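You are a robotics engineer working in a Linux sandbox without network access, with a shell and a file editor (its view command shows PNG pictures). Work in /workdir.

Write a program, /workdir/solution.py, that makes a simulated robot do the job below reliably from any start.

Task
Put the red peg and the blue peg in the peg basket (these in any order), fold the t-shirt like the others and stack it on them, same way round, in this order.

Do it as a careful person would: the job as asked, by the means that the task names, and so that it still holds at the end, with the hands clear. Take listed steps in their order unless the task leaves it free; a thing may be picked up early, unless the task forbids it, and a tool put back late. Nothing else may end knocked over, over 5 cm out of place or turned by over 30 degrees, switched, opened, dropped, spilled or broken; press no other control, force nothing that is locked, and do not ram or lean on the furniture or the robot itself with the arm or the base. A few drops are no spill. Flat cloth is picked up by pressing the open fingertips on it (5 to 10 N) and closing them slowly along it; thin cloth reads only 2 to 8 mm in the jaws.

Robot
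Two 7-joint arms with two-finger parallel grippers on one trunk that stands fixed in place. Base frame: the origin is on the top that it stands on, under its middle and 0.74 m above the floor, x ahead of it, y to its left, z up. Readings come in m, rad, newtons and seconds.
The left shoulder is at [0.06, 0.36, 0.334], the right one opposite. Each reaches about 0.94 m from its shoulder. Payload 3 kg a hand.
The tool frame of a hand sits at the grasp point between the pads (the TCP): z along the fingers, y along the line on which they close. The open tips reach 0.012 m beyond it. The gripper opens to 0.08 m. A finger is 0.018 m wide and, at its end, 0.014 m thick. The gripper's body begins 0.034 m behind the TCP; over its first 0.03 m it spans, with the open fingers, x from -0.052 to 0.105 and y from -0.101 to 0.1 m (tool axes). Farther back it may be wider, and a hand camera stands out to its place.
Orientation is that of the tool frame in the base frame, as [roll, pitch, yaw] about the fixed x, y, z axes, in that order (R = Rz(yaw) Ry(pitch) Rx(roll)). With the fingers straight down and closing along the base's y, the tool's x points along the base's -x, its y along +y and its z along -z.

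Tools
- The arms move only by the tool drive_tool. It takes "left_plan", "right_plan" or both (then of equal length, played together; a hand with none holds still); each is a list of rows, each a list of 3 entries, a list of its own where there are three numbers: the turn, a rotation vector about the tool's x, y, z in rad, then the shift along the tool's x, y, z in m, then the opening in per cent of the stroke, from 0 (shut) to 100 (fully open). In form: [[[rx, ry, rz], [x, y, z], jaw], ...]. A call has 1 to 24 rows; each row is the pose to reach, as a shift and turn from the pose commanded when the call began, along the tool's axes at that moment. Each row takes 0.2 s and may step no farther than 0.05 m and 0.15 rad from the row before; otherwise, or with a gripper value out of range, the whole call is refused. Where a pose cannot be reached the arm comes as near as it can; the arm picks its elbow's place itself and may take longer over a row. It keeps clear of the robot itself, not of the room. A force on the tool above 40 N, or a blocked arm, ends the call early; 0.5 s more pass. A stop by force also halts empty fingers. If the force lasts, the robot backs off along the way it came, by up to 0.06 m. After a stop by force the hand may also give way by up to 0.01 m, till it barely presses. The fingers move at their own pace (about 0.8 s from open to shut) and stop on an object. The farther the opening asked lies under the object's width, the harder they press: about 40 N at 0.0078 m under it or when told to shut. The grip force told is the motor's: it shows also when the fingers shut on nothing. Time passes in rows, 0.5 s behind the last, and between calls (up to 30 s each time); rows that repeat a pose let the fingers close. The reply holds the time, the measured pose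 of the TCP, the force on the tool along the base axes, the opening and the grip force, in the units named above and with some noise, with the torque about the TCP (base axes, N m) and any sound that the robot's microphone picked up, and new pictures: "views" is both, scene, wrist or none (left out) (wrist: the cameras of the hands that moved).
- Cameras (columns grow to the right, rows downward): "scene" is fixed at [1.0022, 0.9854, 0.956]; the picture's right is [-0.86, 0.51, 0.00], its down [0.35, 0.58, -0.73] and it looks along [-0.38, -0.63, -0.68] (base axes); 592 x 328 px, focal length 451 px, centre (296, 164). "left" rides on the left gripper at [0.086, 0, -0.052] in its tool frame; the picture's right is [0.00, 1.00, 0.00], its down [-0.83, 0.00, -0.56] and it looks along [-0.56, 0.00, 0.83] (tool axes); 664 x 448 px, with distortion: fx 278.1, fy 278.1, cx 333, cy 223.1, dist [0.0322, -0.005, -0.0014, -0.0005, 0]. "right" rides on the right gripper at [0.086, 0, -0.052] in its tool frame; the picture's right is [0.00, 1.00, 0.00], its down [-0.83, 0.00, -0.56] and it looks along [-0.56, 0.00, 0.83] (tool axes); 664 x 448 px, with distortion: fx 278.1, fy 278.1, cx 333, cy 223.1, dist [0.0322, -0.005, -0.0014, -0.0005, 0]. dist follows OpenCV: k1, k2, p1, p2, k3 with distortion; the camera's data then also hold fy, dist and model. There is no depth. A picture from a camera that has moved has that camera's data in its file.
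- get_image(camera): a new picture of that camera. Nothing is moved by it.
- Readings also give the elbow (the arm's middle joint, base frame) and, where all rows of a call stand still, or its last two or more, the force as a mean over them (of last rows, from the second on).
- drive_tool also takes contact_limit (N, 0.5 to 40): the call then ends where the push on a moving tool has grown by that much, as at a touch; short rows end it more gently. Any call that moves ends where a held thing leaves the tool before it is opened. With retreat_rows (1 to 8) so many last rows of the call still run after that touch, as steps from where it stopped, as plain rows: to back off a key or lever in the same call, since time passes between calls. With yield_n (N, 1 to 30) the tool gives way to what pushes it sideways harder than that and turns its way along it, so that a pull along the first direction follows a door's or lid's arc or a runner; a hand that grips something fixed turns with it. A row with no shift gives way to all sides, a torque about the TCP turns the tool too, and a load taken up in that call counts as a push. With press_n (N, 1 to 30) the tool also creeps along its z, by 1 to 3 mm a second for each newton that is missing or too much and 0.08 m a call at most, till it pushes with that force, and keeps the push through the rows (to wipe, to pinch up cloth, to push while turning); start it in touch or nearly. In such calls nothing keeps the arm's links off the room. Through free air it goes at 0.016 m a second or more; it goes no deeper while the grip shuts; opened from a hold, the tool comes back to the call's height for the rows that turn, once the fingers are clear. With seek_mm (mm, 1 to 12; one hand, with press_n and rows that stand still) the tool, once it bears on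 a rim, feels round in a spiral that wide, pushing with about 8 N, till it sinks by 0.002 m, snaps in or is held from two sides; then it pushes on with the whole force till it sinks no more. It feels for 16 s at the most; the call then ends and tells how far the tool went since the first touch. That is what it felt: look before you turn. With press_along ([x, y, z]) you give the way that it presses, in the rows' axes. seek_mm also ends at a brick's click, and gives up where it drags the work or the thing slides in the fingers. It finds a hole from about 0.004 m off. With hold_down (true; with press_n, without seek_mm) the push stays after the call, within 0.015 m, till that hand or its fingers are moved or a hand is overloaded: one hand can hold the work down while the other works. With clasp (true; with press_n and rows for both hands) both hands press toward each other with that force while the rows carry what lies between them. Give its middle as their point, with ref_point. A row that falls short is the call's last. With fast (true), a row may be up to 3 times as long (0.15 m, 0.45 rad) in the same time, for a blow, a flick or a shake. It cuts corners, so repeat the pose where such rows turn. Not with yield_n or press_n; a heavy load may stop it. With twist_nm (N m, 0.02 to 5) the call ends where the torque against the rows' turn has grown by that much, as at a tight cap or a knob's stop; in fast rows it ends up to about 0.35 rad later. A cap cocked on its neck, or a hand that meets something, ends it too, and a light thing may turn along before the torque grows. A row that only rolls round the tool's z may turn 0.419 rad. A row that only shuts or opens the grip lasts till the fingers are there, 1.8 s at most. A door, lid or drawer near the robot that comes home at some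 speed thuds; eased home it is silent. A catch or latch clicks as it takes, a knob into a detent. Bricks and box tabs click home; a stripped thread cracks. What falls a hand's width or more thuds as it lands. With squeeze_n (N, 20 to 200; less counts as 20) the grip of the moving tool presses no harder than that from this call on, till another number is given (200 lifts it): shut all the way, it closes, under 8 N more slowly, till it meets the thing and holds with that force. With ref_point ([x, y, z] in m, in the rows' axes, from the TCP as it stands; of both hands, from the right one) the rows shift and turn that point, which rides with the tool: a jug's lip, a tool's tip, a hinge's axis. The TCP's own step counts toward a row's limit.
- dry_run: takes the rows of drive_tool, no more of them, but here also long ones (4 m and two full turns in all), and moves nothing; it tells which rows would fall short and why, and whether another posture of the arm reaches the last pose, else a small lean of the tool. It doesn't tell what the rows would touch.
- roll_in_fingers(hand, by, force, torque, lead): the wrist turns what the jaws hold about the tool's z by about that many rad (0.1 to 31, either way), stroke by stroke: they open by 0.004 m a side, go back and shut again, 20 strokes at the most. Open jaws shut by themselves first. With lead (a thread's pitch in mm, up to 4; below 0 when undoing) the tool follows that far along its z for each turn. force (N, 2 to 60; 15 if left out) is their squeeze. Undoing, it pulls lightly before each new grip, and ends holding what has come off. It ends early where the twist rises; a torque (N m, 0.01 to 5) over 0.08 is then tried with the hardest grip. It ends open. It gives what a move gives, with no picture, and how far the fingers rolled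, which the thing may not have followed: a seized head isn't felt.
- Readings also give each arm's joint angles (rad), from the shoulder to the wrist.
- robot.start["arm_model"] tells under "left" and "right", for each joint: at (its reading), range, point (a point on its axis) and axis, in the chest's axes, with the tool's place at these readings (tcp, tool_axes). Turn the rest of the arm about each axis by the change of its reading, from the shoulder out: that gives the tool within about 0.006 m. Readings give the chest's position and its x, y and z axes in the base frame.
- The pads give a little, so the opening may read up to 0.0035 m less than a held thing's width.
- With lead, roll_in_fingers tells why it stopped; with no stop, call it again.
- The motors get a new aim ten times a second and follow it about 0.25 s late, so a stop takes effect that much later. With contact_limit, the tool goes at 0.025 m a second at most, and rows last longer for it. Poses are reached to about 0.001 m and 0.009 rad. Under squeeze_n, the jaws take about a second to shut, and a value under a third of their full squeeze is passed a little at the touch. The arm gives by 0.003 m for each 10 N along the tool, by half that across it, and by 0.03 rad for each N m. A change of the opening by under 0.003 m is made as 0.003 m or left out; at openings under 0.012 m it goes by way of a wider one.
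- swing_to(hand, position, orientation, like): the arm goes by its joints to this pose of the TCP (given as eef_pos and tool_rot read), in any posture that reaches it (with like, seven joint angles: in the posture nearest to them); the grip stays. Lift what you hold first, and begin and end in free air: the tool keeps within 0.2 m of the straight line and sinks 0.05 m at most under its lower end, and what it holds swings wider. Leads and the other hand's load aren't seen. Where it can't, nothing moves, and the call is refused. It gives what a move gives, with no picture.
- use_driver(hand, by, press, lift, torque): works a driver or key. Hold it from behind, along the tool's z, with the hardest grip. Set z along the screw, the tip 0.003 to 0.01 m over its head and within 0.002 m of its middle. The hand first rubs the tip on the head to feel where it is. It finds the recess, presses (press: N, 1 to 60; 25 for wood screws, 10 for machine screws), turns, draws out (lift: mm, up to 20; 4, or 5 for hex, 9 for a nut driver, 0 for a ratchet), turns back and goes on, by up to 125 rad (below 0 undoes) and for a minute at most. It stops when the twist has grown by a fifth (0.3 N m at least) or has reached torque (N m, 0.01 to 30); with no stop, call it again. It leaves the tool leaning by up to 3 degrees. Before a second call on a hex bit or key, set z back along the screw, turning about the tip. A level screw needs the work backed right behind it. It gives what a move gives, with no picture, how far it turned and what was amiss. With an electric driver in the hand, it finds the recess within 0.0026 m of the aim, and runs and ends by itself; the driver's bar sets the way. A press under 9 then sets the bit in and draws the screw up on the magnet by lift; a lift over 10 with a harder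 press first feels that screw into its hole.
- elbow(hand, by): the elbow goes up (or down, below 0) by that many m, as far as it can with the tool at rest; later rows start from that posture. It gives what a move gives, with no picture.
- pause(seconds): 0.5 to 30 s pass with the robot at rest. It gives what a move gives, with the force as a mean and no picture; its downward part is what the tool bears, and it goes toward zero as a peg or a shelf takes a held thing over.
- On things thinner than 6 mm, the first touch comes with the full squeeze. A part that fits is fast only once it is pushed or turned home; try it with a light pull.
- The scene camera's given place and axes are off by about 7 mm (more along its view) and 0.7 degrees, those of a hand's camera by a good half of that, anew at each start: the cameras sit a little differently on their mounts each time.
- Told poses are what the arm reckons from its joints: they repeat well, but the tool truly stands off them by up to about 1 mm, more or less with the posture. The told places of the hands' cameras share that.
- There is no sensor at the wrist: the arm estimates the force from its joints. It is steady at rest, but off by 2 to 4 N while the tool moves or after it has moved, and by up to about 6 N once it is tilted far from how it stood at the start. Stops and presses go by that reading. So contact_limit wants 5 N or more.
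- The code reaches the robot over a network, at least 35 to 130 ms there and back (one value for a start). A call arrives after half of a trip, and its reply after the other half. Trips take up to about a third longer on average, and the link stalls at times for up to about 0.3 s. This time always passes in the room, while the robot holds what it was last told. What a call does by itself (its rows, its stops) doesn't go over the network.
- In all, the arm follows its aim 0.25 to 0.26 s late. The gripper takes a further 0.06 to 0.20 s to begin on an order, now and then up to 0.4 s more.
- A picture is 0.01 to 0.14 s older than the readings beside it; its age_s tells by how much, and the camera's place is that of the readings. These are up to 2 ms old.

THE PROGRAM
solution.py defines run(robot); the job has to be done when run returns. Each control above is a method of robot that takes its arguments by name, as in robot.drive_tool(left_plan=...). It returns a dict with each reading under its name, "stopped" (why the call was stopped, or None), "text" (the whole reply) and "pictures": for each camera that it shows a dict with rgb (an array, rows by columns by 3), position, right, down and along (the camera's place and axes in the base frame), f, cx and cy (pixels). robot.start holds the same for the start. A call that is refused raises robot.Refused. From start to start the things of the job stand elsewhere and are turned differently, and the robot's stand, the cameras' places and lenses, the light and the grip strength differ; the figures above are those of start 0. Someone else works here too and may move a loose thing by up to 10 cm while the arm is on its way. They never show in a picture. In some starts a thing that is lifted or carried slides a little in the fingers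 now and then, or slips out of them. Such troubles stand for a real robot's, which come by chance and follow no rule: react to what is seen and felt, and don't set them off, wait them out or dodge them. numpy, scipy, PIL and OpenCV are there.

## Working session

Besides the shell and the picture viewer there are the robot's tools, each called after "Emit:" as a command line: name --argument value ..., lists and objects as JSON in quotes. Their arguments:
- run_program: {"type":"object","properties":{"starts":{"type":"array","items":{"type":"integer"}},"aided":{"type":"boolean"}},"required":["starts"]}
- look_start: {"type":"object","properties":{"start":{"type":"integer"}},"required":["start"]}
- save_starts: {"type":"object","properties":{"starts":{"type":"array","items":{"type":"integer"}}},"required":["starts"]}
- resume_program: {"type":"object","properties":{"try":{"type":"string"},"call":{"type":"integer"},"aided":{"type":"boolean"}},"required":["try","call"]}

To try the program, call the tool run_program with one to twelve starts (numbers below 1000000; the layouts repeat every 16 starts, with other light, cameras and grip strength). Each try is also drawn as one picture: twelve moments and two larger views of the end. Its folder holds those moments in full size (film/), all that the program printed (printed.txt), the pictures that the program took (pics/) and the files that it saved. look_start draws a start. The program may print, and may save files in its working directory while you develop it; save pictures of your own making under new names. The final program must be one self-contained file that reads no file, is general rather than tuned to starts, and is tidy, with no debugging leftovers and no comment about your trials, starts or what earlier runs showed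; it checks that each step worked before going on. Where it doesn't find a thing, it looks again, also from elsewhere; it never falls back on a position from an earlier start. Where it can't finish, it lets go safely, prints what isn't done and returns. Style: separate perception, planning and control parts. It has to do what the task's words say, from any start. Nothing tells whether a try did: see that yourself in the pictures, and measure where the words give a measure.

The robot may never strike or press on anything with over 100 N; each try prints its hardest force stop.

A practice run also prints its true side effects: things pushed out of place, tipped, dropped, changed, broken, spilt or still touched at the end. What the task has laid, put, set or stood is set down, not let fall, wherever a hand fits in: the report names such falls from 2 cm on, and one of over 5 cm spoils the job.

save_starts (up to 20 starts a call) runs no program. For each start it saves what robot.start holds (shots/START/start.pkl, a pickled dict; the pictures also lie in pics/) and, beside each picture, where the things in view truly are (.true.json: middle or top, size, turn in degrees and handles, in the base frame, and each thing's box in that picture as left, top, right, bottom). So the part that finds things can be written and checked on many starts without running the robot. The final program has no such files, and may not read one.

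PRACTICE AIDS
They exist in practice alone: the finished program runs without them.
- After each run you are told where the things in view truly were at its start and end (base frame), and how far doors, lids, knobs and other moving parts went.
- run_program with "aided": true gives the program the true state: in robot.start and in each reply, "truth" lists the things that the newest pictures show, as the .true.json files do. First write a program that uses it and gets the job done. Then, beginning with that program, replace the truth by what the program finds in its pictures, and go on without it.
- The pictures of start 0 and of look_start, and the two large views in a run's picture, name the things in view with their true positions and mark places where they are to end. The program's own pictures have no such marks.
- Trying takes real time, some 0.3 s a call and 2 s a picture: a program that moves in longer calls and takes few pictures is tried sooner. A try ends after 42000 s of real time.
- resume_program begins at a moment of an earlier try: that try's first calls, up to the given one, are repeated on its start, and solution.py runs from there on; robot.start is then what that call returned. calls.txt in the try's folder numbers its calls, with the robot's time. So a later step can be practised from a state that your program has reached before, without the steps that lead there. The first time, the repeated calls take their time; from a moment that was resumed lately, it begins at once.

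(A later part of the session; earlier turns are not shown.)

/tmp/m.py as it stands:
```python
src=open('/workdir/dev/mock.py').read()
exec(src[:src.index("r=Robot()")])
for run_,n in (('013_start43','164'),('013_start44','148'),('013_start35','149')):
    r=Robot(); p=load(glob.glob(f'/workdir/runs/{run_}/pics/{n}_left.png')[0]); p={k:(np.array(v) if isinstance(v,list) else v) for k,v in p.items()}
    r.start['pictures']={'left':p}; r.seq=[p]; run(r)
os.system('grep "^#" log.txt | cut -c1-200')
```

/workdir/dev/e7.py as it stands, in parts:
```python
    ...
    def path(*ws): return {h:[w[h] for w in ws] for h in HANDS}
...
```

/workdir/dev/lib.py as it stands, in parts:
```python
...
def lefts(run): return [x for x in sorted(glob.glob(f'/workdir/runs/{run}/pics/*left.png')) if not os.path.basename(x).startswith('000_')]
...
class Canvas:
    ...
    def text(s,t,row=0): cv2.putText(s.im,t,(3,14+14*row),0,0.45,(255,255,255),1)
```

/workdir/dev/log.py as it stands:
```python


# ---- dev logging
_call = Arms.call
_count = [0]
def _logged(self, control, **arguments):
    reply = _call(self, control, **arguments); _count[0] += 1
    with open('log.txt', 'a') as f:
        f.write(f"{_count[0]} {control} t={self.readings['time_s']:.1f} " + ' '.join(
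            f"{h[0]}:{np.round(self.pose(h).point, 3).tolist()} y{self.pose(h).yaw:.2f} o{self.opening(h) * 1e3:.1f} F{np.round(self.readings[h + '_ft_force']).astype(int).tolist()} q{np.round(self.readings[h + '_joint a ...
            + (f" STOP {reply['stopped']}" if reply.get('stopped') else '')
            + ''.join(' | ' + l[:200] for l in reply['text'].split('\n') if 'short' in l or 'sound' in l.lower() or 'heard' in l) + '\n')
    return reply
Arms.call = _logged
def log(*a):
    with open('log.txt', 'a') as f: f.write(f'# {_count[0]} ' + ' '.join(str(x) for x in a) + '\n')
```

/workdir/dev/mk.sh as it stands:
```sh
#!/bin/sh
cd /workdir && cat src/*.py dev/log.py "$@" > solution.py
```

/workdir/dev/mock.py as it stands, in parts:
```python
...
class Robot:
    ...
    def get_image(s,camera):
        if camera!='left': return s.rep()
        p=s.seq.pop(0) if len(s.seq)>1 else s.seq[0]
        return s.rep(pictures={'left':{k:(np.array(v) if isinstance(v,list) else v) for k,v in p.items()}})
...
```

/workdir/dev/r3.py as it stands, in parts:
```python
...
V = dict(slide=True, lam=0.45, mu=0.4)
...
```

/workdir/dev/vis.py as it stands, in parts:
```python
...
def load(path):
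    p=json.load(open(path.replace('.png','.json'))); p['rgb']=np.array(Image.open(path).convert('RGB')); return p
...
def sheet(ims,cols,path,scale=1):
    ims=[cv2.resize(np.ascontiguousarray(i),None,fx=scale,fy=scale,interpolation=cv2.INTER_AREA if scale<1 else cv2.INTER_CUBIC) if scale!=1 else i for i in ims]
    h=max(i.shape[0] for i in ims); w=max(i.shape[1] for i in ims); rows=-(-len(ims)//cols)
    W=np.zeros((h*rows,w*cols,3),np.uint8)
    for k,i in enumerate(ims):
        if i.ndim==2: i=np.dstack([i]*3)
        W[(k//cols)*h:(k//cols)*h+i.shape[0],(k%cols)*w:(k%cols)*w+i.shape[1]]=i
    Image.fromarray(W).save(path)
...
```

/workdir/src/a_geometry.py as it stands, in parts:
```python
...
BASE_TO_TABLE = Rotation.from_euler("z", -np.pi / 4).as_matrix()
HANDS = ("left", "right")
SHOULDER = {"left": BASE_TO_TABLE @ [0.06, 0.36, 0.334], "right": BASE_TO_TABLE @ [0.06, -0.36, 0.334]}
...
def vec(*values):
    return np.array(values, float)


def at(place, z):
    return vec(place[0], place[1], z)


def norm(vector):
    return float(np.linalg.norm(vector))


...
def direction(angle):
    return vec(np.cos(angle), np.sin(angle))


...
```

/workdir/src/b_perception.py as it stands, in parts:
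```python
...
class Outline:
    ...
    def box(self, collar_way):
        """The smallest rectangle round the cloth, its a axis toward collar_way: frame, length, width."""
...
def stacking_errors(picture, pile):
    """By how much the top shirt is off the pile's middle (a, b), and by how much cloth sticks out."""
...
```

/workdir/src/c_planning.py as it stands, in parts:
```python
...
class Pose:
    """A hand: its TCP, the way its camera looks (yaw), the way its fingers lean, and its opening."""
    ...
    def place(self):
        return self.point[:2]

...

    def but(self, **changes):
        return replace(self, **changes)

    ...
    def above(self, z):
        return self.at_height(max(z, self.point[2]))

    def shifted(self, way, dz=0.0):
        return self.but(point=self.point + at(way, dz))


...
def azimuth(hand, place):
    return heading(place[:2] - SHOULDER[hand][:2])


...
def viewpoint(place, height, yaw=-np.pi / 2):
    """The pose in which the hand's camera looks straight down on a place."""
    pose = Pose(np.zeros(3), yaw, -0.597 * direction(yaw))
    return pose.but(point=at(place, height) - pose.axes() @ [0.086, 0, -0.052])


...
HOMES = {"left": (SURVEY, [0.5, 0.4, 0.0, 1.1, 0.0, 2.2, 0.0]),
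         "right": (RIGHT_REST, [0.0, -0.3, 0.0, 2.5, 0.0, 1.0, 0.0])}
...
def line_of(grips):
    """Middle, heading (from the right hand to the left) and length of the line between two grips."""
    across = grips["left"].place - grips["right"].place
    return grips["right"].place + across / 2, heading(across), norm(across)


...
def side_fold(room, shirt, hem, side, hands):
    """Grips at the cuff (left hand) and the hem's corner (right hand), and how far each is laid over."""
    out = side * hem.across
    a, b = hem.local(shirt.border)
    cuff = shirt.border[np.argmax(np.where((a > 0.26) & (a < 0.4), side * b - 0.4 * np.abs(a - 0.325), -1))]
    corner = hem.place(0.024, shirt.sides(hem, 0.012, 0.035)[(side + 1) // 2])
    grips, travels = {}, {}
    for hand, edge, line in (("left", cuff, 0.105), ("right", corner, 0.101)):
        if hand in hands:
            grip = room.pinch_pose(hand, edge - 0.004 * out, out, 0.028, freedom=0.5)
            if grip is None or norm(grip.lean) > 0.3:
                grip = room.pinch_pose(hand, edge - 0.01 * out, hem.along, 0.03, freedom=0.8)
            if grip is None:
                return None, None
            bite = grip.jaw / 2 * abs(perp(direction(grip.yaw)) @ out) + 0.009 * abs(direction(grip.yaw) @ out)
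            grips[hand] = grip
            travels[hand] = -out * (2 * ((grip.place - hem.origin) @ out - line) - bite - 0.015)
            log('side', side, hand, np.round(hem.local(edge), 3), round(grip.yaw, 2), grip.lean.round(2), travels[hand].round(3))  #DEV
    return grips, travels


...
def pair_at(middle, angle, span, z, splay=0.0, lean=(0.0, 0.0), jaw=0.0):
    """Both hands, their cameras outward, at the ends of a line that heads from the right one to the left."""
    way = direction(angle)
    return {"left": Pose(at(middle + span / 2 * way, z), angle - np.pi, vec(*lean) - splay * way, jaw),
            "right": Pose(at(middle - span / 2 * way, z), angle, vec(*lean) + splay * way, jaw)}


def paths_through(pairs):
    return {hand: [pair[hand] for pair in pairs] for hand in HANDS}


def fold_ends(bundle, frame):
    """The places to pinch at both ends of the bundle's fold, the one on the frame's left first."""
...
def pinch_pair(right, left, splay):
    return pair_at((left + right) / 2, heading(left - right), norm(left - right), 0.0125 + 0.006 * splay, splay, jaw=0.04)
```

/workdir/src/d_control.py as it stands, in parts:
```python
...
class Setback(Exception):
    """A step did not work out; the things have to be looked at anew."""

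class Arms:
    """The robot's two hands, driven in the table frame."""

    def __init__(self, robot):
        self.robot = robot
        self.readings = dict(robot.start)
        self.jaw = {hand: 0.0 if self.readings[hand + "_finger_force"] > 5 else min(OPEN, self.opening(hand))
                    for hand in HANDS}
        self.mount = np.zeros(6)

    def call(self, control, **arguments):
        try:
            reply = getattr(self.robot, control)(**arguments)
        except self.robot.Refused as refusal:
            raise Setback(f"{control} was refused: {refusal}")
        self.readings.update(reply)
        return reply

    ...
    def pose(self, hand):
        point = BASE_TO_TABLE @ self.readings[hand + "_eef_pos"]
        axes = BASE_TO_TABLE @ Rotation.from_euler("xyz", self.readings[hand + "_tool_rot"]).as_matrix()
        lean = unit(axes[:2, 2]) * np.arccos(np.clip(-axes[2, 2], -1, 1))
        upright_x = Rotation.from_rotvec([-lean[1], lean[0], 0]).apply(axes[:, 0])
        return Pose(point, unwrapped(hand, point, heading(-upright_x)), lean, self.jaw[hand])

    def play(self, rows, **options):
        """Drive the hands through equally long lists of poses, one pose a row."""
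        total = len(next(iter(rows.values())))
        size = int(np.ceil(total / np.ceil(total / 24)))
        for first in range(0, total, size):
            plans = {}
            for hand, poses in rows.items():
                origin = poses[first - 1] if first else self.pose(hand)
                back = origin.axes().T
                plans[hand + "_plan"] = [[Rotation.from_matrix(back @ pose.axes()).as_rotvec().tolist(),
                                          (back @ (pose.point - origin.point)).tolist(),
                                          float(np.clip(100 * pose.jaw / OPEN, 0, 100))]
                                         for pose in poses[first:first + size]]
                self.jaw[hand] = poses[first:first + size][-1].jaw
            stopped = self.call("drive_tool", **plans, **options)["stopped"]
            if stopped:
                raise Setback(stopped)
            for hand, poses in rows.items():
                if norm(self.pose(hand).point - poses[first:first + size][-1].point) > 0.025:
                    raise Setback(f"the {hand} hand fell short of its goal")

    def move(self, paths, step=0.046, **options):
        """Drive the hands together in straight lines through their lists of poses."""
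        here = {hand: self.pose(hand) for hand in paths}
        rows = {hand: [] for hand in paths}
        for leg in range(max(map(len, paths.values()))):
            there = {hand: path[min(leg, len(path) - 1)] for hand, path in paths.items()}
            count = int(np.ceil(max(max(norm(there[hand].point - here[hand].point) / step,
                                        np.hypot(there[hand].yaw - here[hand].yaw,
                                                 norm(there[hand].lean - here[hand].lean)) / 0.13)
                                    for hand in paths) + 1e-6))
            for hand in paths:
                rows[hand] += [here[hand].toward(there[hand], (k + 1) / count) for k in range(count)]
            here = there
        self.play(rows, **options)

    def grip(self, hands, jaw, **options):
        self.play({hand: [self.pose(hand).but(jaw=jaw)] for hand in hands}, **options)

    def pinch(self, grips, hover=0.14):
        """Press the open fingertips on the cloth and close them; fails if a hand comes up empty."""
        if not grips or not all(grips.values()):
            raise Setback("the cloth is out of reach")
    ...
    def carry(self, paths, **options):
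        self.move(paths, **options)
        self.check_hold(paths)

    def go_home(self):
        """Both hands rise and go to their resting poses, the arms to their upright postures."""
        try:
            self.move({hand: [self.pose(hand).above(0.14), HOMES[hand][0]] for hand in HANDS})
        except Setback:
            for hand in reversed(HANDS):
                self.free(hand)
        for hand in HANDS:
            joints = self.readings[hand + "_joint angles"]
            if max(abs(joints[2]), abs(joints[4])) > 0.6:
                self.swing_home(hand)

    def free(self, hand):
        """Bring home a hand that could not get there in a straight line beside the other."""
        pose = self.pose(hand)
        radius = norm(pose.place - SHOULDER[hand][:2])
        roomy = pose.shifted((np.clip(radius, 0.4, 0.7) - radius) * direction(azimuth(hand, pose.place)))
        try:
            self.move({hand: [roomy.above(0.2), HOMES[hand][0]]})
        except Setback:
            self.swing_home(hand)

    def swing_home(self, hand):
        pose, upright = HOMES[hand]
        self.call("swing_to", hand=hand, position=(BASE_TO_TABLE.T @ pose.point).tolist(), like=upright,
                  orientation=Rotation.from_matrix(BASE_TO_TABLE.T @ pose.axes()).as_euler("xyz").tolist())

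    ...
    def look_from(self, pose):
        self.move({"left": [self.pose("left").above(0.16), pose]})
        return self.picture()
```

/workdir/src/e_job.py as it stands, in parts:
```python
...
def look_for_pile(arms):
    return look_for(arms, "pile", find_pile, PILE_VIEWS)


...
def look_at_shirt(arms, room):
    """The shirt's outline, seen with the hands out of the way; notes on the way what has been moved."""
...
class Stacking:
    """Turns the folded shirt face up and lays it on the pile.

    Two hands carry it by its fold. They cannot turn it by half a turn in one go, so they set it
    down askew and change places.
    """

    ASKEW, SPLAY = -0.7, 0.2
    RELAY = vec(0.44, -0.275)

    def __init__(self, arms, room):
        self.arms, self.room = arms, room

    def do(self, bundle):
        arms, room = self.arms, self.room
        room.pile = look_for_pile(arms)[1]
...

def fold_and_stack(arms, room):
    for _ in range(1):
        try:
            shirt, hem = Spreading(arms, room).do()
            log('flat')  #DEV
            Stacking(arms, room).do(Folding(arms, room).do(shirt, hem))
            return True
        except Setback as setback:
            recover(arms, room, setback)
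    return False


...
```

```bash
cd /workdir; cat > dev/lg.sh <<'E'
#!/bin/sh
# lg.sh RUN from to : compact log
f=$(ls -d /workdir/runs/$1*|head -1)/log.txt
awk -v a=${2:-0} -v b=${3:-99999} '{n=($1=="#")?$2:$1; if(n>=a&&n<=b)print}' $f | sed -e 's/drive_tool/D/; s/get_image.*/img/; s/ hand out of reach, approached as far as the arm can//; s/np.float64//g; s/array//g; s/; the commanded pose.*//' | cut -c1-${4:-300}
E
chmod +x dev/lg.sh; dev/lg.sh 017 11 24; dev/lg.sh 018 12 20
```

```text
11 D t=317.6 l:[0.502,-0.326,0.023] y-3.84 o15.6 F[0,0,2] q[-0.3,0.9,0.7,1.9,-0.7,0.8,-2.3] r:[0.38,-0.221,0.024] y-0.71 o15.6 F[1,-1,3] q[1.2,0.7,-0.2,2.1,-0.0,0.3,0.9]
12 D t=322.5 l:[0.462,-0.311,0.452] y-1.57 o79.8 F[-1,-1,2] q[0.1,0.5,0.6,1.2,-0.3,2.2,-0.1] r:[0.101,-0.601,0.298] y-0.78 o79.6 F[1,1,0] q[0.8,-0.4,-0.7,2.5,-0.3,1.0,0.3]
13 swing_to t=324.5 l:[0.463,-0.311,0.452] y-1.58 o79.8 F[-1,-1,2] q[0.1,0.5,0.6,1.2,-0.3,2.2,-0.2] r:[0.1,-0.6,0.3] y-0.79 o79.6 F[1,1,2] q[0.0,-0.3,0.0,2.5,-0.0,1.0,0.0]
14 img
# 14 askew (Frame(origin=([ 0.48968908, -0.19467624]), angle=(0.9435638331694722)), (0.23797029988889262), (0.22513940018841821))
15 D t=328.2 l:[0.515,-0.161,0.2] y-2.14 o39.8 F[0,1,1] q[-0.1,-0.2,0.4,2.6,0.4,0.6,-1.5] r:[0.352,-0.412,0.201] y1.00 o39.6 F[0,2,2] q[0.3,0.2,0.2,2.2,0.2,0.7,-1.4]
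16 D t=332.2 l:[0.369,-0.241,0.044] y-0.61 o39.8 F[0,1,0] q[0.0,0.4,0.5,2.5,-1.2,0.3,1.8] r:[0.497,-0.332,0.044] y2.53 o39.6 F[0,1,1] q[0.5,1.0,0.4,1.3,-0.2,1.1,-2.5]
17 D t=333.5 l:[0.369,-0.243,0.026] y-0.61 o39.8 F[0,1,2] q[0.1,0.5,0.4,2.4,-1.3,0.3,1.9] r:[0.497,-0.332,0.025] y2.53 o39.6 F[0,2,3] q[0.5,1.1,0.4,1.3,-0.2,1.1,-2.5]
18 D t=334.5 l:[0.369,-0.242,0.022] y-0.60 o39.6 F[0,1,8] q[0.1,0.5,0.4,2.4,-1.3,0.3,1.9] r:[0.498,-0.332,0.022] y2.53 o39.6 F[-3,0,8] q[0.5,1.1,0.4,1.2,-0.3,1.0,-2.5]
19 D t=335.8 l:[0.37,-0.242,0.022] y-0.61 o6.0 F[0,2,11] q[0.1,0.5,0.4,2.4,-1.3,0.3,1.9] r:[0.499,-0.331,0.022] y2.54 o4.8 F[-2,0,8] q[0.5,1.1,0.4,1.2,-0.3,1.1,-2.5]
20 D t=338.6 l:[0.423,-0.17,0.241] y-0.61 o5.6 F[1,2,1] q[-0.0,-0.4,0.6,2.8,0.2,0.6,0.6] r:[0.548,-0.26,0.234] y2.53 o4.6 F[-1,2,1] q[0.7,1.1,0.4,0.6,-0.2,1.6,-2.4] | right: row 8 (row 8: the arm would meet the other arm; short by 0.006 m and 0.0 rad)
# 20 setback the left hand fell short of its goal
21 D t=339.9 l:[0.423,-0.17,0.241] y-0.61 o5.6 F[0,2,1] q[-0.0,-0.4,0.6,2.8,0.2,0.6,0.6] r:[0.548,-0.261,0.234] y2.53 o39.6 F[-1,2,-1] q[0.7,1.1,0.4,0.6,-0.2,1.7,-2.4]
22 D t=343.6 l:[0.422,-0.17,0.241] y-0.61 o5.6 F[1,2,1] q[-0.0,-0.4,0.6,2.8,0.2,0.6,0.6] r:[0.323,-0.429,0.266] y0.87 o79.6 F[-1,2,2] q[0.4,0.1,0.2,2.1,0.0,1.0,-1.1]
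23 D t=346.8 l:[0.423,-0.17,0.241] y-0.61 o5.6 F[1,2,1] q[-0.0,-0.4,0.6,2.8,0.2,0.6,0.6] r:[0.099,-0.598,0.299] y-0.79 o79.6 F[-1,0,1] q[0.1,-0.3,-0.0,2.5,-0.0,1.0,0.0]
24 D t=350.8 l:[0.43,-0.18,0.09] y-2.03 o5.0 F[0,1,1] q[0.2,0.1,0.2,2.7,-0.1,0.3,-0.7] r:[0.099,-0.598,0.299] y-0.79 o79.6 F[1,2,0] q[0.1,-0.3,-0.0,2.5,-0.0,1.0,0.0]
12 D t=275.8 l:[0.502,-0.327,0.021] y-3.84 o5.0 F[0,6,14] q[-0.6,1.2,1.1,1.9,-1.1,1.1,-2.1] r:[0.378,-0.222,0.019] y-0.71 o6.0 F[0,4,18] q[1.1,0.7,-0.1,2.1,-0.2,0.3,1.1]
13 D t=278.1 l:[0.502,-0.328,0.023] y-3.84 o15.8 F[1,1,2] q[-0.6,1.2,1.1,1.8,-1.1,1.1,-2.1] r:[0.378,-0.223,0.021] y-0.70 o15.8 F[1,0,3] q[1.0,0.6,-0.1,2.1,-0.2,0.3,1.1]
14 D t=283.0 l:[0.46,-0.308,0.452] y-1.57 o79.8 F[-1,3,-2] q[-0.1,0.5,0.9,1.2,-0.4,2.2,-0.0] r:[0.1,-0.597,0.3] y-0.78 o80.0 F[2,2,2] q[0.6,-0.4,-0.5,2.5,-0.2,1.0,0.2]
15 swing_to t=285.9 l:[0.46,-0.312,0.458] y-1.57 o79.8 F[0,2,1] q[0.4,0.4,0.2,1.1,-0.2,2.2,-0.2] r:[0.1,-0.597,0.3] y-0.78 o80.0 F[2,2,2] q[0.6,-0.4,-0.5,2.5,-0.2,1.0,0.2]
16 img
# 16 askew (Frame(origin=([ 0.49900624, -0.20855805]), angle=(0.8298381993495463)), (0.22912994583816337), (0.2311551769159359))
17 D t=289.5 l:[0.513,-0.16,0.2] y-2.14 o39.8 F[2,-2,2] q[0.2,-0.2,-0.0,2.7,0.3,0.6,-1.4] r:[0.352,-0.413,0.199] y0.99 o40.0 F[1,-1,1] q[0.9,0.3,-0.4,2.1,0.4,0.7,-1.5]
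18 D t=292.8 l:[0.376,-0.231,0.142] y-0.78 o39.8 F[2,-1,0] q[0.2,0.0,0.4,2.7,-0.4,0.3,1.0] r:[0.492,-0.338,0.14] y2.43 o40.0 F[2,0,1] q[0.8,0.8,-0.1,1.3,0.2,1.2,-2.6] | left: row 13 (row 13: the arm would meet the other arm; short by 0.008 m and 0.07 rad)
# 18 setback the left hand fell short of its goal
19 D t=294.4 l:[0.376,-0.23,0.144] y-0.78 o79.8 F[2,0,0] q[0.2,0.0,0.4,2.6,-0.4,0.3,1.0] r:[0.476,-0.349,0.146] y2.31 o80.0 F[1,1,1] q[0.8,0.7,-0.1,1.4,0.2,1.1,-2.5] | left: row 2 (row 2: the arm would meet the other arm; short by 0.011 m and 0.035 rad)
20 D t=297.6 l:[0.377,-0.23,0.144] y-0.78 o79.8 F[2,0,0] q[0.2,0.0,0.4,2.6,-0.4,0.3,1.0] r:[0.304,-0.464,0.247] y0.88 o80.0 F[1,2,1] q[0.8,0.1,-0.3,2.1,0.1,1.0,-1.3]
```

```bash
cd /workdir && python - <<'E'
p='src/d_control.py'; s=open(p).read()
a=s.index('    def go_home'); b=s.index('    def swing_home')
s=s[:a]+'''    def go_home(self):
        """Both hands rise and go to their resting poses, the arms to their upright postures."""
        try:
            self.move({hand: [self.pose(hand).above(0.14), HOMES[hand][0]] for hand in HANDS})
        except Setback:
            for hand in ("right", "left", "right"):
                self.free(hand)
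        for hand in HANDS:
            joints = self.readings[hand + "_joint angles"]
            if max(abs(joints[2]), abs(joints[4])) > 0.6 or norm(self.pose(hand).point - HOMES[hand][0].point) > 0.03:
                self.swing_home(hand)

    def free(self, hand):
        """Bring one hand home on its own, as far as it gets, by way of where its arm has most room."""
        pose = self.pose(hand)
        radius = norm(pose.place - SHOULDER[hand][:2])
        roomy = pose.shifted((np.clip(radius, 0.4, 0.7) - radius) * direction(azimuth(hand, pose.place)))
        with contextlib.suppress(Setback):
            self.move({hand: [roomy.above(0.2), HOMES[hand][0]]})

'''+s[b:]
open(p,'w').write(s)
E
cat > dev/r4.py <<'E'
def run(robot):
    arms = Arms(robot); arms.go_home()
    def go(name, pairs, **k):
        try: arms.move(paths_through(pairs), **k); ok = True
        except Setback: ok = False
        t = [l for l in arms.readings['text'].split('\n') if 'short' in l]
        r = arms.readings
        print(' ', name, 'ok' if ok and not t else 'FAIL ' + str(round(line_of({h: arms.pose(h) for h in HANDS})[1], 2)) + ' z' + str(arms.pose('left').point[2].round(2)) + ' ' + (t[0][-75:] if t else ''),
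              [np.round(r[h + '_joint angles'], 1)[[2, 4, 6]].tolist() for h in HANDS])
        return ok
    span = 0.16
    for askew, splay in ((-0.9, 0.25), (-1.05, 0.25), (-1.2, 0.3)):
        print(askew, splay); relay = vec(0.42, -0.275); along = direction(askew + np.pi / 2)
        go('first', [pair_at(vec(0.45, -0.3), 0, span, 0.14), pair_at(vec(0.45, -0.3), 0, span, 0.035)])
        go('slide', [pair_at(relay, askew, span, 0.035, splay), pair_at(relay, askew, span, 0.022, splay)], step=0.03)
        go('rise', [pair_at(relay, askew, span + 0.04, 0.08, splay), pair_at(relay, askew / 2, span + 0.1, 0.15)])
        arms.go_home()
        angle = askew + np.pi + 0.08
        go('stage', [pair_at(relay, 1.0, 0.3, 0.2, splay), pair_at(relay, angle - 0.25, span + 0.06, 0.1, splay), pair_at(relay, angle, span, 0.06, splay), pair_at(relay, angle, span, 0.022, splay)])
        go('lift', [pair_at(relay + 0.02 * along, angle - 0.1, span, 0.08, splay), pair_at(relay + 0.06 * along, 1.7, span, 0.2, splay), pair_at(vec(0.45, -0.22), 1.3, span, 0.32, splay / 2), pair_at(vec(0.33, -0.22), 0.7, span, 0.34)], step=0.035)
        arms.go_home()
E
sh dev/mk.sh dev/r4.py
```

```text
(no output)
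```

Emit:
resume_program --try "010_start10" --call 7

```text
start 10: the program ran to its end; ended at 122 s after 29 calls; force stops 0; side effects: none; picture: runs/019_start10/film.png
truly, at the start (base frame, m): red peg middle [0.763, 0.289, 0.018], turned 29.0 degrees; peg basket top [0.708, 0.425, 0.015], turned -146.0 degrees; blue peg middle [0.813, 0.323, 0.018], turned 38.0 degrees; yellow t-shirt middle [0.446, 0.119, 0.035], its own corners (two of the hem, then the upper outer ends) [[0.5, 0.059, 0.002], [0.434, 0.1, 0.001], [0.504, 0.201, 0.001], [0.438, 0.025, 0.003]], the middle of its top edge [0.419, 0.221, 0.002], 17% lying open; peg basket middle [0.708, 0.425, 0.033], turned -146.0 degrees
truly, at the end (base frame, m): red peg middle [0.763, 0.289, 0.018], turned 29.0 degrees; peg basket top [0.708, 0.425, 0.015], turned -146.0 degrees; blue peg middle [0.813, 0.323, 0.018], turned 38.0 degrees; yellow t-shirt middle [0.521, 0.681, 0.034], its own corners (two of the hem, then the upper outer ends) [[0.563, 0.746, 0.002], [0.538, 0.69, 0.031], [0.459, 0.706, 0.001], [0.588, 0.682, 0.005]], the middle of its top edge [0.432, 0.657, 0.002], 15% lying open
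-0.9 0.25
  first ok [[0.5, -0.6, -1.6], [0.2, -0.3, 0.2]]
  slide ok [[0.9, -0.8, -2.3], [-0.2, -0.3, 1.4]]
  rise ok [[1.0, -0.8, -2.0], [0.1, -0.0, 0.6]]
  stage ok [[-0.2, -1.5, 1.9], [-0.0, 0.2, -2.5]]
  lift ok [[0.0, 0.0, -1.1], [-0.1, -0.0, -0.6]]
-1.05 0.25
  first ok [[0.5, -0.6, -1.6], [-0.0, 0.1, -0.1]]
  slide ok [[1.1, -1.1, -2.3], [-0.5, 0.2, 1.2]]
  rise ok [[1.3, -1.1, -1.9], [-0.4, 0.2, 0.6]]
  stage ok [[-0.5, -0.7, 1.1], [0.3, -0.1, -2.3]]
  lift ok [[0.0, 0.0, -1.1], [0.3, 0.1, -0.7]]
-1.2 0.3
  first ok [[0.5, -0.6, -1.6], [0.2, -0.3, 0.2]]
  slide FAIL -0.36 z0.04  [[1.2, -1.3, -1.6], [0.0, -0.3, 0.7]]
  rise ok [[1.5, -1.4, -1.8], [0.0, -0.0, 0.8]]
  stage ok [[-0.3, 2.2, -1.6], [-0.1, 0.4, -2.4]]
  lift ok [[-0.5, -0.3, -0.9], [-0.3, -0.1, -0.6]]
```

```bash
cd /workdir && dev/lg.sh 019 17 22 420
```

```text
17 D t=76.9 l:[0.498,-0.16,0.219] y-2.10 o0.0 F[1,1,3] q[0.3,-0.2,-0.0,2.7,0.3,0.7,-1.3] r:[0.322,-0.417,0.208] y0.87 o0.0 F[2,2,1] q[0.3,0.1,0.2,2.3,0.3,0.7,-1.4]
18 D t=80.3 l:[0.376,-0.209,0.022] y-0.97 o0.0 F[0,2,1] q[1.1,0.5,-0.5,2.6,-0.7,-0.2,1.1] r:[0.466,-0.342,0.023] y2.17 o0.0 F[0,0,0] q[0.4,0.9,0.3,1.5,-0.1,0.9,-2.3]
19 D t=84.8 l:[0.39,-0.169,0.34] y-2.44 o0.0 F[2,2,1] q[0.5,-0.5,0.0,2.5,0.0,1.1,-1.1] r:[0.268,-0.27,0.34] y0.70 o0.0 F[-2,2,-1] q[0.6,-0.2,0.3,2.3,0.1,1.1,-0.7]
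20 D t=88.9 l:[0.461,-0.312,0.458] y-1.57 o80.0 F[0,3,4] q[0.5,0.4,0.1,1.1,-0.2,2.2,-0.3] r:[0.1,-0.6,0.3] y-0.79 o80.0 F[0,3,0] q[0.0,-0.3,-0.0,2.5,-0.0,1.0,0.0]
21 D t=93.6 l:[0.531,-0.3,0.035] y-3.14 o0.0 F[0,0,4] q[-0.2,0.6,0.5,2.1,-0.6,0.5,-1.6] r:[0.37,-0.301,0.035] y0.00 o0.0 F[1,2,0] q[0.6,0.6,0.2,2.1,-0.3,0.5,0.2]
22 D t=96.2 l:[0.504,-0.317,0.036] y-3.53 o0.0 F[1,0,3] q[-0.7,1.2,1.2,2.0,-1.3,1.2,-1.6] r:[0.377,-0.269,0.035] y-0.40 o0.0 F[0,1,1] q[0.8,0.6,0.0,2.1,-0.3,0.4,0.7] STOP stopped in row 5 (left hand): the arm was blocked (arm near the other arm)
```

```bash
cd /workdir && cat runs/*/log.txt | grep -o "STOP.*" | sed -e 's/row [0-9]*//; s/[0-9]* N/N/; s/(left hand)//; s/(right hand)//' | cut -c1-150 | sort | uniq -c; cat runs/*/log.txt | grep -o "(row [0-9]*: [^;)]*" | sed -e 's/row [0-9]*//' | sort | uniq -c
```

```text
      1 STOP stopped : the force on the tool passed its limit at N (the readings are from after the stop); the commanded pose is now the measured one
      2 STOP stopped in  : the arm was blocked (arm near the other arm); the commanded pose is now the measured one
      7 STOP stopped in  : the arm was blocked; the commanded pose is now the measured one | left hand out of reach, approached as far as the arm can: row 18 
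     22 STOP stopped in  : the force on the tool changed by as much as was asked; the commanded pose now lies on the row's line, as far along as the tool got
      4 STOP stopped in  : the force on the tool passed its limit at N (the readings are from after the stop); the commanded pose is now the measured one
      2 (: joint 1 at its end (1 is at the shoulder
      7 (: joint 2, 4 at its end (1 is at the shoulder
     17 (: joint 4 at its end (1 is at the shoulder
     13 (: the arm is stretched
     26 (: the arm would meet the other arm
```

```bash
cd /workdir && python - <<'E'
p='src/d_control.py'; s=open(p).read()
s=s.replace('''class Arms:
''','''class Crowded(Setback):
    """A move ended early because one arm had to make way for the other."""


class Arms:
''')
s=s.replace('''            stopped = self.call("drive_tool", **plans, **options)["stopped"]
            if stopped:
                raise Setback(stopped)
            for hand, poses in rows.items():
                if norm(self.pose(hand).point - poses[first:first + size][-1].point) > 0.025:
                    raise Setback(f"the {hand} hand fell short of its goal")
''','''            reply = self.call("drive_tool", **plans, **options)
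            short = max(norm(self.pose(hand).point - poses[first:first + size][-1].point) for hand, poses in rows.items())
            if reply["stopped"] or short > 0.025:
                crowded = "other arm" in (reply["stopped"] or reply["text"])
                raise (Crowded if crowded else Setback)(reply["stopped"] or "a hand fell short of its goal")
''')
s=s.replace('''    def move(self, paths, step=0.046, **options):''','''    def move(self, paths, step=0.046, tries=3, **options):''')
s=s.replace('''            here = there
        self.play(rows, **options)
''','''            here = there
        try:
            self.play(rows, **options)
        except Crowded:
            if tries == 1:
                raise
            gaps = sum(np.array([self.pose(hand).gap_to(pose) for pose in poses]) for hand, poses in rows.items())
            self.move({hand: poses[np.argmin(gaps):] for hand, poses in rows.items()}, step, tries - 1, **options)
''')
open(p,'w').write(s)
p='src/c_planning.py'; s=open(p).read()
s=s.replace('''    def but(self, **changes):''','''    def gap_to(self, other):
        return norm(other.point - self.point) + 0.1 * abs(other.yaw - self.yaw)

    def but(self, **changes):''')
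open(p,'w').write(s)
p='src/e_job.py'; s=open(p).read()
a=s.index('    ASKEW, SPLAY'); b=s.index('def fold_and_stack')
s=s[:a]+'''    ASKEW, SPLAY = -0.95, 0.25

    def __init__(self, arms, room):
        self.arms, self.room = arms, room

    def do(self, bundle):
        arms, room = self.arms, self.room
        room.pile = look_for_pile(arms)[1]
        arms.go_home()
        self.set_askew(bundle)
        self.lay_on_pile(look_at_shirt(arms, room))
        errors = stacking_errors(arms.look_from(viewpoint(room.pile.origin + vec(0.02, 0), 0.42)), room.pile)
        log('stacked', errors)  #DEV
        arms.look_from(Pose(at(room.pile.origin + vec(0.2, -0.03), 0.16), -np.pi, 0.2 * direction(np.pi)))  #DEV

    def set_askew(self, bundle):
        arms = self.arms
        grips = pinch_pair(*fold_ends(bundle, bundle.box(vec(0, 1))[0]), 0.0)
        arms.pinch(grips)
        middle, angle, span = line_of(grips)
        along, relay = direction(self.ASKEW + np.pi / 2), vec(self.room.middle - 0.035, -0.27)
        if V['slide']:  #DEV
            stations = [(middle, angle, 0.04, 0), (relay + 0.01 * along, self.ASKEW, 0.04, 0), (relay, self.ASKEW, 0.025, 0)]  #DEV
        else:  #DEV
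            stations = [(middle + vec(0.02, 0.08), angle, 0.17, 0), (relay + 0.21 * along, self.ASKEW / 2, 0.28, 0.2),
                        (relay + 0.23 * along, self.ASKEW, 0.25, 0.3), (relay + 0.04 * along, self.ASKEW, 0.06, 0.1),
                        (relay, self.ASKEW, 0.025, 0)]
        pairs = [pair_at(place, turn, span, z, self.SPLAY * turn / self.ASKEW, lean * along) for place, turn, z, lean in stations]
        arms.carry(paths_through(pairs), step=0.03)
        arms.grip(HANDS, 0.016)
        arms.move(paths_through([pair_at(relay, self.ASKEW, span, 0.05, self.SPLAY, jaw=0.016),
                                 pair_at(relay, self.ASKEW / 2, span + 0.1, 0.15, jaw=0.016)]))

    def lay_on_pile(self, bundle):
        arms, pile = self.arms, self.room.pile
        frame = bundle.box(direction(self.ASKEW + np.pi / 2))[0]
        log('askew', bundle.box(frame.along))  #DEV
        grips = pinch_pair(*reversed(fold_ends(bundle, frame)), self.SPLAY)
        middle, angle, span = line_of(grips)
        arms.move(paths_through([pair_at(middle, 1.0, 0.3, 0.2, self.SPLAY, jaw=0.04),
                                 pair_at(middle, angle - 0.25, span + 0.06, 0.1, self.SPLAY, jaw=0.04)]))
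        arms.pinch(grips, hover=0.06)
        level = pile.angle - np.pi / 2
        lean = -V['lam'] * pile.across + V['mu'] * pile.along
        arms.carry(paths_through([pair_at(middle + 0.02 * frame.along, angle - 0.1, span, 0.08, self.SPLAY),
                                  pair_at(middle + 0.06 * frame.along, 1.7, span, 0.2, self.SPLAY),
                                  pair_at(vec(0.45, -0.22), 1.3, span, 0.32, self.SPLAY / 2),
                                  pair_at(vec(0.33, -0.22), 0.7, span, 0.34, lean=lean / 3)]), step=0.035)
        arms.robot.get_image(camera='scene')  #DEV
        arms.carry(paths_through([pair_at(pile.place(0.08, 0.12), level + 0.2, span, 0.34, lean=0.8 * lean)]
                                 + [pair_at(pile.place(a, 0), level, span, z, lean=lean)
                                    for a, z in ((0.115, 0.33), (0.115, 0.3), (0.02, 0.2), (-0.07, 0.11), (-0.112, 0.075))]),
                   step=0.03)
        arms.robot.get_image(camera='scene')  #DEV
        arms.grip(HANDS, 0.016)
        arms.move(paths_through([pair_at(pile.place(-0.135, 0.012), level, span, 0.11, lean=lean, jaw=0.016),
                                 pair_at(pile.place(-0.16, 0.06), level, span, 0.2, lean=lean, jaw=0.016)]), step=0.03)
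        arms.go_home()


'''+s[b:]
open(p,'w').write(s)
E
sh dev/mk.sh dev/r3.py; python /tmp/m.py | head -3
```

```text
# 0 resumed 43
# 15 askew (Frame(origin=array([ 0.45301646, -0.19020747]), angle=np.float64(-0.060532186838901936)), np.float64(0.22437674637760174), np.float64(0.23679196442364875))
# 29 stacked (array([ 0.00112718, -0.00200755]), np.float64(0.0019602518485295622))
```

Emit:
resume_program --try "013_start43" --call 130

```text
start 43: the program ran to its end; ended at 372 s after 33 calls; force stops 0; side effects: none; picture: runs/020_start43/film.png
truly, at the start (base frame, m): red peg middle [0.762, 0.33, 0.018], turned 55.0 degrees; peg basket top [0.654, 0.427, 0.015], turned -120.0 degrees; blue peg middle [0.792, 0.382, 0.018], turned 64.0 degrees; yellow t-shirt middle [0.473, 0.121, 0.035], its own corners (two of the hem, then the upper outer ends) [[0.419, 0.181, 0.002], [0.486, 0.141, 0.001], [0.415, 0.04, 0.001], [0.482, 0.216, 0.003]], the middle of its top edge [0.5, 0.019, 0.002], 17% lying open; peg basket middle [0.654, 0.427, 0.033], turned -120.0 degrees; folded yellow t-shirt middle [0.275, -0.106, 0.041], turned 24.0 degrees; peg board middle [0.712, 0.393, 0.005], turned 60.0 degrees; folded yellow t-shirt middle [0.266, -0.101, 0.02], turned 22.0 degrees
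truly, at the end (base frame, m): red peg middle [0.658, 0.443, 0.023], turned 57.0 degrees; peg basket top [0.651, 0.433, 0.015], turned -121.0 degrees; blue peg middle [0.645, 0.422, 0.023], turned 54.0 degrees; yellow t-shirt middle [0.458, 0.061, 0.02], its own corners (two of the hem, then the upper outer ends) [[0.356, -0.043, 0.051], [0.464, 0.109, 0.002], [0.441, 0.05, 0.009], [0.38, 0.026, 0.019]], the middle of its top edge [0.34, 0.13, 0.008], 26% lying open; folded yellow t-shirt middle [0.275, -0.106, 0.041], turned 24.0 degrees; folded yellow t-shirt middle [0.266, -0.101, 0.02], turned 22.0 degrees; shirt board middle [0.27, -0.103, 0.005], turned 23.0 degrees
setback: a hand fell short of its goal
```

Emit:
resume_program --try "013_start44" --call 119

```text
start 44: the program crashed; ended at 333 s after 41 calls; force stops 1, the hardest at 48 N; side effects: none; picture: runs/021_start44/film.png
truly, at the start (base frame, m): red peg middle [0.786, 0.327, 0.018], turned 41.0 degrees; peg basket top [0.705, 0.448, 0.015], turned -134.0 degrees; blue peg middle [0.828, 0.37, 0.018], turned 50.0 degrees; yellow t-shirt middle [0.458, 0.105, 0.037], its own corners (two of the hem, then the upper outer ends) [[0.419, 0.048, 0.002], [0.429, 0.1, 0.002], [0.529, 0.189, 0.001], [0.493, 0.05, 0.005]], the middle of its top edge [0.487, 0.124, 0.058], 17% lying open; peg basket middle [0.705, 0.448, 0.033], turned -134.0 degrees
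truly, at the end (base frame, m): red peg middle [0.714, 0.456, 0.023], turned 43.0 degrees; peg basket top [0.705, 0.45, 0.015], turned -135.0 degrees; blue peg middle [0.698, 0.442, 0.023], turned 43.0 degrees; yellow t-shirt middle [0.242, -0.137, 0.062], its own corners (two of the hem, then the upper outer ends) [[0.132, -0.167, 0.013], [0.286, -0.015, 0.053], [0.277, -0.062, 0.066], [0.14, -0.153, 0.061]], the middle of its top edge [0.18, -0.016, 0.039], 35% lying open; folded yellow t-shirt middle [0.247, -0.127, 0.041], turned 39.0 degrees; folded yellow t-shirt middle [0.242, -0.119, 0.02], turned 37.0 degrees
al")
<run_path>.Crowded: a hand fell short of its goal

During handling of the above exception, another exception occurred:

Traceback (most recent call last):
  File "solution.py", line 1287, in run
    try: Stacking(arms, room).do(look_at_shirt(arms, room))
         ~~~~~~~~~~~~~~~~~~~~~~~^^^^^^^^^^^^^^^^^^^^^^^^^^^
  File "solution.py", line 1181, in do
    errors = stacking_errors(arms.look_from(viewpoint(room.pile.origin + vec(0.02, 0), 0.42)), room.pile)
                             ~~~~~~~~~~~~~~^^^^^^^^^^^^^^^^^^^^^^^^^^^^^^^^^^^^^^^^^^^^^^^^^^
  File "solution.py", line 830, in look_from
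    self.move({"left": [self.pose("left").above(0.16), pose]})
    ~~~~~~~~~^^^^^^^^^^^^^^^^^^^^^^^^^^^^^^^^^^^^^^^^^^^^^^^^^
  File "solution.py", line 758, in move
    self.move({hand: poses[np.argmin(gaps):] for hand, poses in rows.items()}, step, tries - 1, **options)
    ~~~~~~~~~^^^^^^^^^^^^^^^^^^^^^^^^^^^^^^^^^^^^^^^^^^^^^^^^^^^^^^^^^^^^^^^^^^^^^^^^^^^^^^^^^^^^^^^^^^^^^
  File "solution.py", line 758, in move
    self.move({hand: poses[np.argmin(gaps):] for hand, poses in rows.items()}, step, tries - 1, **options)
    ~~~~~~~~~^^^^^^^^^^^^^^^^^^^^^^^^^^^^^^^^^^^^^^^^^^^^^^^^^^^^^^^^^^^^^^^^^^^^^^^^^^^^^^^^^^^^^^^^^^^^^
  File "solution.py", line 753, in move
    self.play(rows, **options)
    ~~~~~~~~~^^^^^^^^^^^^^^^^^
  File "solution.py", line 737, in play
    raise (Crowded if crowded else Setback)(reply["stopped"] or "a hand fell short of its goal")
<run_path>.Crowded: a hand fell short of its goal

During handling of the above exception, another exception occurred:

Traceback (most recent call last):
  File "solution.py", line 1289, in run
    arms.robot.get_image(camera='scene'); recover(arms, room, s); look_at_shirt(arms, room)
                                                                  ~~~~~~~~~~~~~^^^^^^^^^^^^
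  File "solution.py", line 910, in look_at_shirt
    return shirt or look_for(arms, "shirt", lambda seen: find_shirt(seen, room.pile, room.basket), SHIRT_VIEWS)[1]
                    ~~~~~~~~^^^^^^^^^^^^^^^^^^^^^^^^^^^^^^^^^^^^^^^^^^^^^^^^^^^^^^^^^^^^^^^^^^^^^^^^^^^^^^^^^^^
  File "solution.py", line 864, in look_for
    raise Setback(f"the {name} is nowhere to be seen")
<run_path>.Setback: the shirt is nowhere to be seen
```

```bash
cd /workdir; dev/lg.sh 020 19 25 340; dev/lg.sh 021 15 36 340 | grep -v "F\[[^]]*\] q.*img"; python - <<'E'
exec(open('/workdir/dev/lib.py').read())
out=[]
for d in ('020_start43','021_start44'):
    for f in lefts(d)[1:]:
        p=load(f); e=BASE_TO_TABLE@p['position']
        if abs(e[0]-0.46)<0.02 and len([1 for o in out])<9:
            c=Canvas(p,box=(0.25,0.75,-0.45,0.05),res=0.0018); c.text(d+os.path.basename(f)); out.append(c.im)
    for f in sorted(glob.glob(f'/workdir/runs/{d}/pics/*scene.png'))[1:]:
        out.append(cv2.resize(np.array(Image.open(f).convert('RGB'))[0:200,150:400],None,fx=1.4,fy=1.4))
p=load(lefts('021_start44')[-1]); c=Canvas(p,box=(-0.1,0.3,-0.45,-0.05),res=0.0014,z=0.06); out.append(c.im)
sheet(out,4,'/workdir/view/a.png')
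E
```

```text
19 D t=338.1 l:[0.376,-0.222,0.022] y-0.88 o40.0 F[1,2,9] q[1.0,0.5,-0.5,2.6,-0.8,-0.1,1.3] r:[0.475,-0.339,0.022] y2.27 o39.4 F[-2,-2,9] q[0.8,1.0,-0.2,1.4,0.4,1.0,-2.6]
20 D t=339.3 l:[0.375,-0.223,0.022] y-0.88 o5.6 F[1,2,9] q[1.0,0.5,-0.5,2.6,-0.7,-0.1,1.3] r:[0.475,-0.339,0.022] y2.27 o5.0 F[-2,1,10] q[0.8,1.0,-0.2,1.4,0.4,1.0,-2.6]
21 D t=343.5 l:[0.388,-0.169,0.337] y-2.44 o5.0 F[0,0,0] q[0.5,-0.4,-0.0,2.4,0.0,1.3,-1.1] r:[0.271,-0.267,0.336] y0.70 o4.4 F[-1,3,1] q[1.2,-0.2,-0.4,2.2,0.1,1.2,-0.7]
22 D t=348.4 l:[0.234,-0.188,0.315] y-3.50 o4.8 F[-1,0,2] q[2.2,-0.3,-1.3,2.2,0.0,1.5,-1.7] r:[0.091,-0.133,0.315] y-0.36 o4.2 F[-1,2,2] q[1.2,-0.5,-0.2,2.7,0.5,1.2,0.4]
23 D t=350.5 l:[0.195,-0.291,0.186] y-3.51 o4.8 F[-3,0,1] q[2.9,-1.4,-1.6,1.9,-0.8,1.7,-1.1] r:[0.051,-0.24,0.182] y-0.36 o4.2 F[1,3,2] q[1.1,-0.4,-0.4,2.9,0.4,1.0,0.0] | left: row 7 (row 7: joint 1 at its end (1 is at the shoulder); short by 0.005 m and 0.0 rad)
# 23 setback a hand fell short of its goal
24 D t=351.9 l:[0.195,-0.29,0.186] y-3.51 o4.8 F[-2,0,1] q[2.9,-1.4,-1.6,1.9,-0.8,1.7,-1.1] r:[0.051,-0.24,0.182] y-0.37 o40.2 F[0,2,3] q[1.1,-0.4,-0.4,2.9,0.4,1.0,0.0]
25 D t=354.6 l:[0.195,-0.29,0.186] y-3.51 o4.8 F[-2,0,1] q[2.9,-1.4,-1.6,1.9,-0.8,1.7,-1.1] r:[0.1,-0.601,0.299] y-0.79 o80.0 F[0,0,0] q[0.6,-0.3,-0.6,2.5,-0.2,1.0,0.2]
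15 swing_to t=291.3 l:[0.46,-0.311,0.459] y-1.57 o80.0 F[0,2,0] q[0.4,0.4,0.2,1.1,-0.2,2.2,-0.2] r:[0.102,-0.598,0.303] y-0.79 o79.8 F[0,1,0] q[0.5,-0.3,-0.4,2.5,-0.2,1.0,0.2]
16 img
# 16 askew (Frame(origin=([ 0.49432266, -0.22163755]), angle=(0.6446242671241866)), (0.23324796376336676), (0.2270620205295397))
17 D t=297.6 l:[0.368,-0.179,0.099] y-1.20 o40.0 F[0,-1,2] q[0.8,0.1,-0.3,2.8,-0.9,-0.0,0.9] r:[0.446,-0.386,0.099] y1.94 o39.8 F[2,0,1] q[0.7,0.7,-0.2,1.6,0.4,1.0,-2.4]
18 D t=299.0 l:[0.359,-0.215,0.044] y-0.95 o40.0 F[1,-2,2] q[1.0,0.4,-0.5,2.7,-0.7,-0.1,1.2] r:[0.454,-0.349,0.044] y2.19 o39.8 F[1,0,2] q[0.8,0.9,-0.1,1.5,0.3,1.0,-2.5]
19 D t=300.3 l:[0.359,-0.215,0.026] y-0.95 o40.0 F[0,0,1] q[1.1,0.5,-0.5,2.6,-0.7,-0.2,1.2] r:[0.455,-0.348,0.026] y2.19 o39.5 F[1,1,2] q[0.8,0.9,-0.1,1.5,0.3,0.9,-2.5]
20 D t=301.1 l:[0.359,-0.215,0.022] y-0.95 o40.0 F[-1,0,6] q[1.1,0.5,-0.5,2.6,-0.7,-0.2,1.2] r:[0.455,-0.349,0.021] y2.19 o39.5 F[0,0,6] q[0.8,0.9,-0.1,1.5,0.3,0.9,-2.5]
21 D t=302.2 l:[0.359,-0.216,0.02] y-0.95 o40.3 F[-6,0,30] q[1.1,0.5,-0.5,2.6,-0.7,-0.2,1.2] r:[0.456,-0.349,0.019] y2.19 o39.3 F[-2,-1,16] q[0.8,0.9,-0.1,1.5,0.3,0.9,-2.5]
22 D t=303.3 l:[0.359,-0.217,0.022] y-0.95 o5.3 F[1,0,6] q[1.1,0.5,-0.5,2.6,-0.7,-0.2,1.2] r:[0.458,-0.349,0.021] y2.19 o3.0 F[2,1,6] q[0.8,0.9,-0.1,1.5,0.3,0.9,-2.5] STOP stopped in row 1 (left hand): the force on the tool passed its limit at 48 N (the readings are from after the stop)
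23 D t=304.1 l:[0.359,-0.216,0.022] y-0.95 o5.3 F[3,0,6] q[1.1,0.5,-0.5,2.6,-0.7,-0.2,1.2] r:[0.458,-0.348,0.021] y2.19 o3.0 F[2,1,4] q[0.8,0.9,-0.1,1.5,0.3,0.9,-2.5]
24 D t=308.1 l:[0.394,-0.168,0.338] y-2.44 o4.7 F[1,0,0] q[0.6,-0.4,-0.1,2.4,0.1,1.3,-1.2] r:[0.267,-0.273,0.338] y0.70 o3.0 F[2,2,1] q[1.0,-0.1,-0.2,2.2,0.1,1.2,-0.7]
25 D t=311.4 l:[0.182,-0.16,0.299] y-3.29 o4.7 F[-1,0,-3] q[0.9,-0.2,0.0,2.4,0.4,1.4,-1.8] r:[0.021,-0.138,0.301] y-0.14 o3.0 F[2,1,3] q[1.1,-0.7,-0.1,2.8,0.5,1.3,0.2]
26 D t=314.9 l:[0.149,-0.385,0.076] y-3.29 o5.3 F[-4,2,7] q[0.7,0.8,0.3,1.6,0.2,1.2,-1.7] r:[-0.011,-0.362,0.075] y-0.14 o3.0 F[1,1,4] q[0.8,-0.0,-0.5,2.9,0.3,0.8,-0.6]
27 D t=316.4 l:[0.149,-0.385,0.075] y-3.29 o16.0 F[0,0,2] q[0.7,0.8,0.3,1.6,0.2,1.2,-1.7] r:[-0.011,-0.362,0.074] y-0.14 o16.0 F[2,0,3] q[0.8,-0.0,-0.5,2.9,0.3,0.8,-0.6]
28 D t=318.4 l:[0.203,-0.44,0.199] y-3.28 o16.0 F[-1,2,0] q[0.6,0.8,0.3,1.3,0.2,1.6,-1.7] r:[0.041,-0.419,0.2] y-0.15 o16.0 F[0,0,1] q[0.7,-0.3,-0.5,2.7,0.1,1.3,-0.4]
29 D t=322.0 l:[0.462,-0.312,0.458] y-1.57 o80.0 F[0,1,1] q[0.6,0.4,-0.1,1.1,-0.1,2.2,-0.3] r:[0.099,-0.6,0.299] y-0.78 o80.0 F[0,0,1] q[0.5,-0.3,-0.4,2.5,-0.2,1.0,0.1]
30 D t=324.4 l:[0.157,-0.305,0.347] y-1.58 o80.0 F[1,2,-1] q[0.9,0.3,0.1,1.5,0.1,1.9,0.2] r:[0.099,-0.6,0.299] y-0.78 o80.0 F[0,0,2] q[0.5,-0.3,-0.4,2.5,-0.2,1.0,0.1] | left: row 9 (row 9: the arm would meet the other arm; short by 0.014 m and 0.0 rad)
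31 D t=325.2 l:[0.157,-0.305,0.347] y-1.57 o80.0 F[2,2,-1] q[0.9,0.3,0.1,1.5,0.1,1.9,0.2] r:[0.099,-0.6,0.299] y-0.78 o80.0 F[0,0,2] q[0.5,-0.3,-0.4,2.5,-0.2,1.0,0.1] | left: row 1 (row 1: the arm would meet the other arm; short by 0.013 m and 0.017 rad)
32 D t=326.0 l:[0.157,-0.305,0.347] y-1.57 o80.0 F[2,2,-1] q[0.9,0.3,0.1,1.5,0.1,1.9,0.2] r:[0.099,-0.6,0.299] y-0.78 o80.0 F[0,0,2] q[0.5,-0.3,-0.4,2.5,-0.2,1.0,0.1] | left: row 1 (row 1: the arm would meet the other arm; short by 0.013 m and 0.0 rad)
# 32 setback a hand fell short of its goal
33 D t=328.5 l:[0.461,-0.312,0.46] y-1.57 o80.0 F[1,0,0] q[0.6,0.4,-0.1,1.1,-0.1,2.2,-0.3] r:[0.1,-0.6,0.3] y-0.78 o80.0 F[-1,0,1] q[0.5,-0.3,-0.4,2.5,-0.2,1.0,0.1]
34 img
35 D t=331.1 l:[0.5,-0.163,0.508] y-1.57 o80.0 F[1,2,0] q[0.6,-0.0,-0.1,1.6,-0.2,2.1,-0.4] r:[0.1,-0.6,0.3] y-0.78 o80.0 F[0,0,2] q[0.5,-0.3,-0.4,2.5,-0.2,1.0,0.1]
36 imgTraceback (most recent call last):
  File "<stdin>", line 9, in <module>
NameError: name 'Image' is not defined. Did you mean: 'ndimage'?
```

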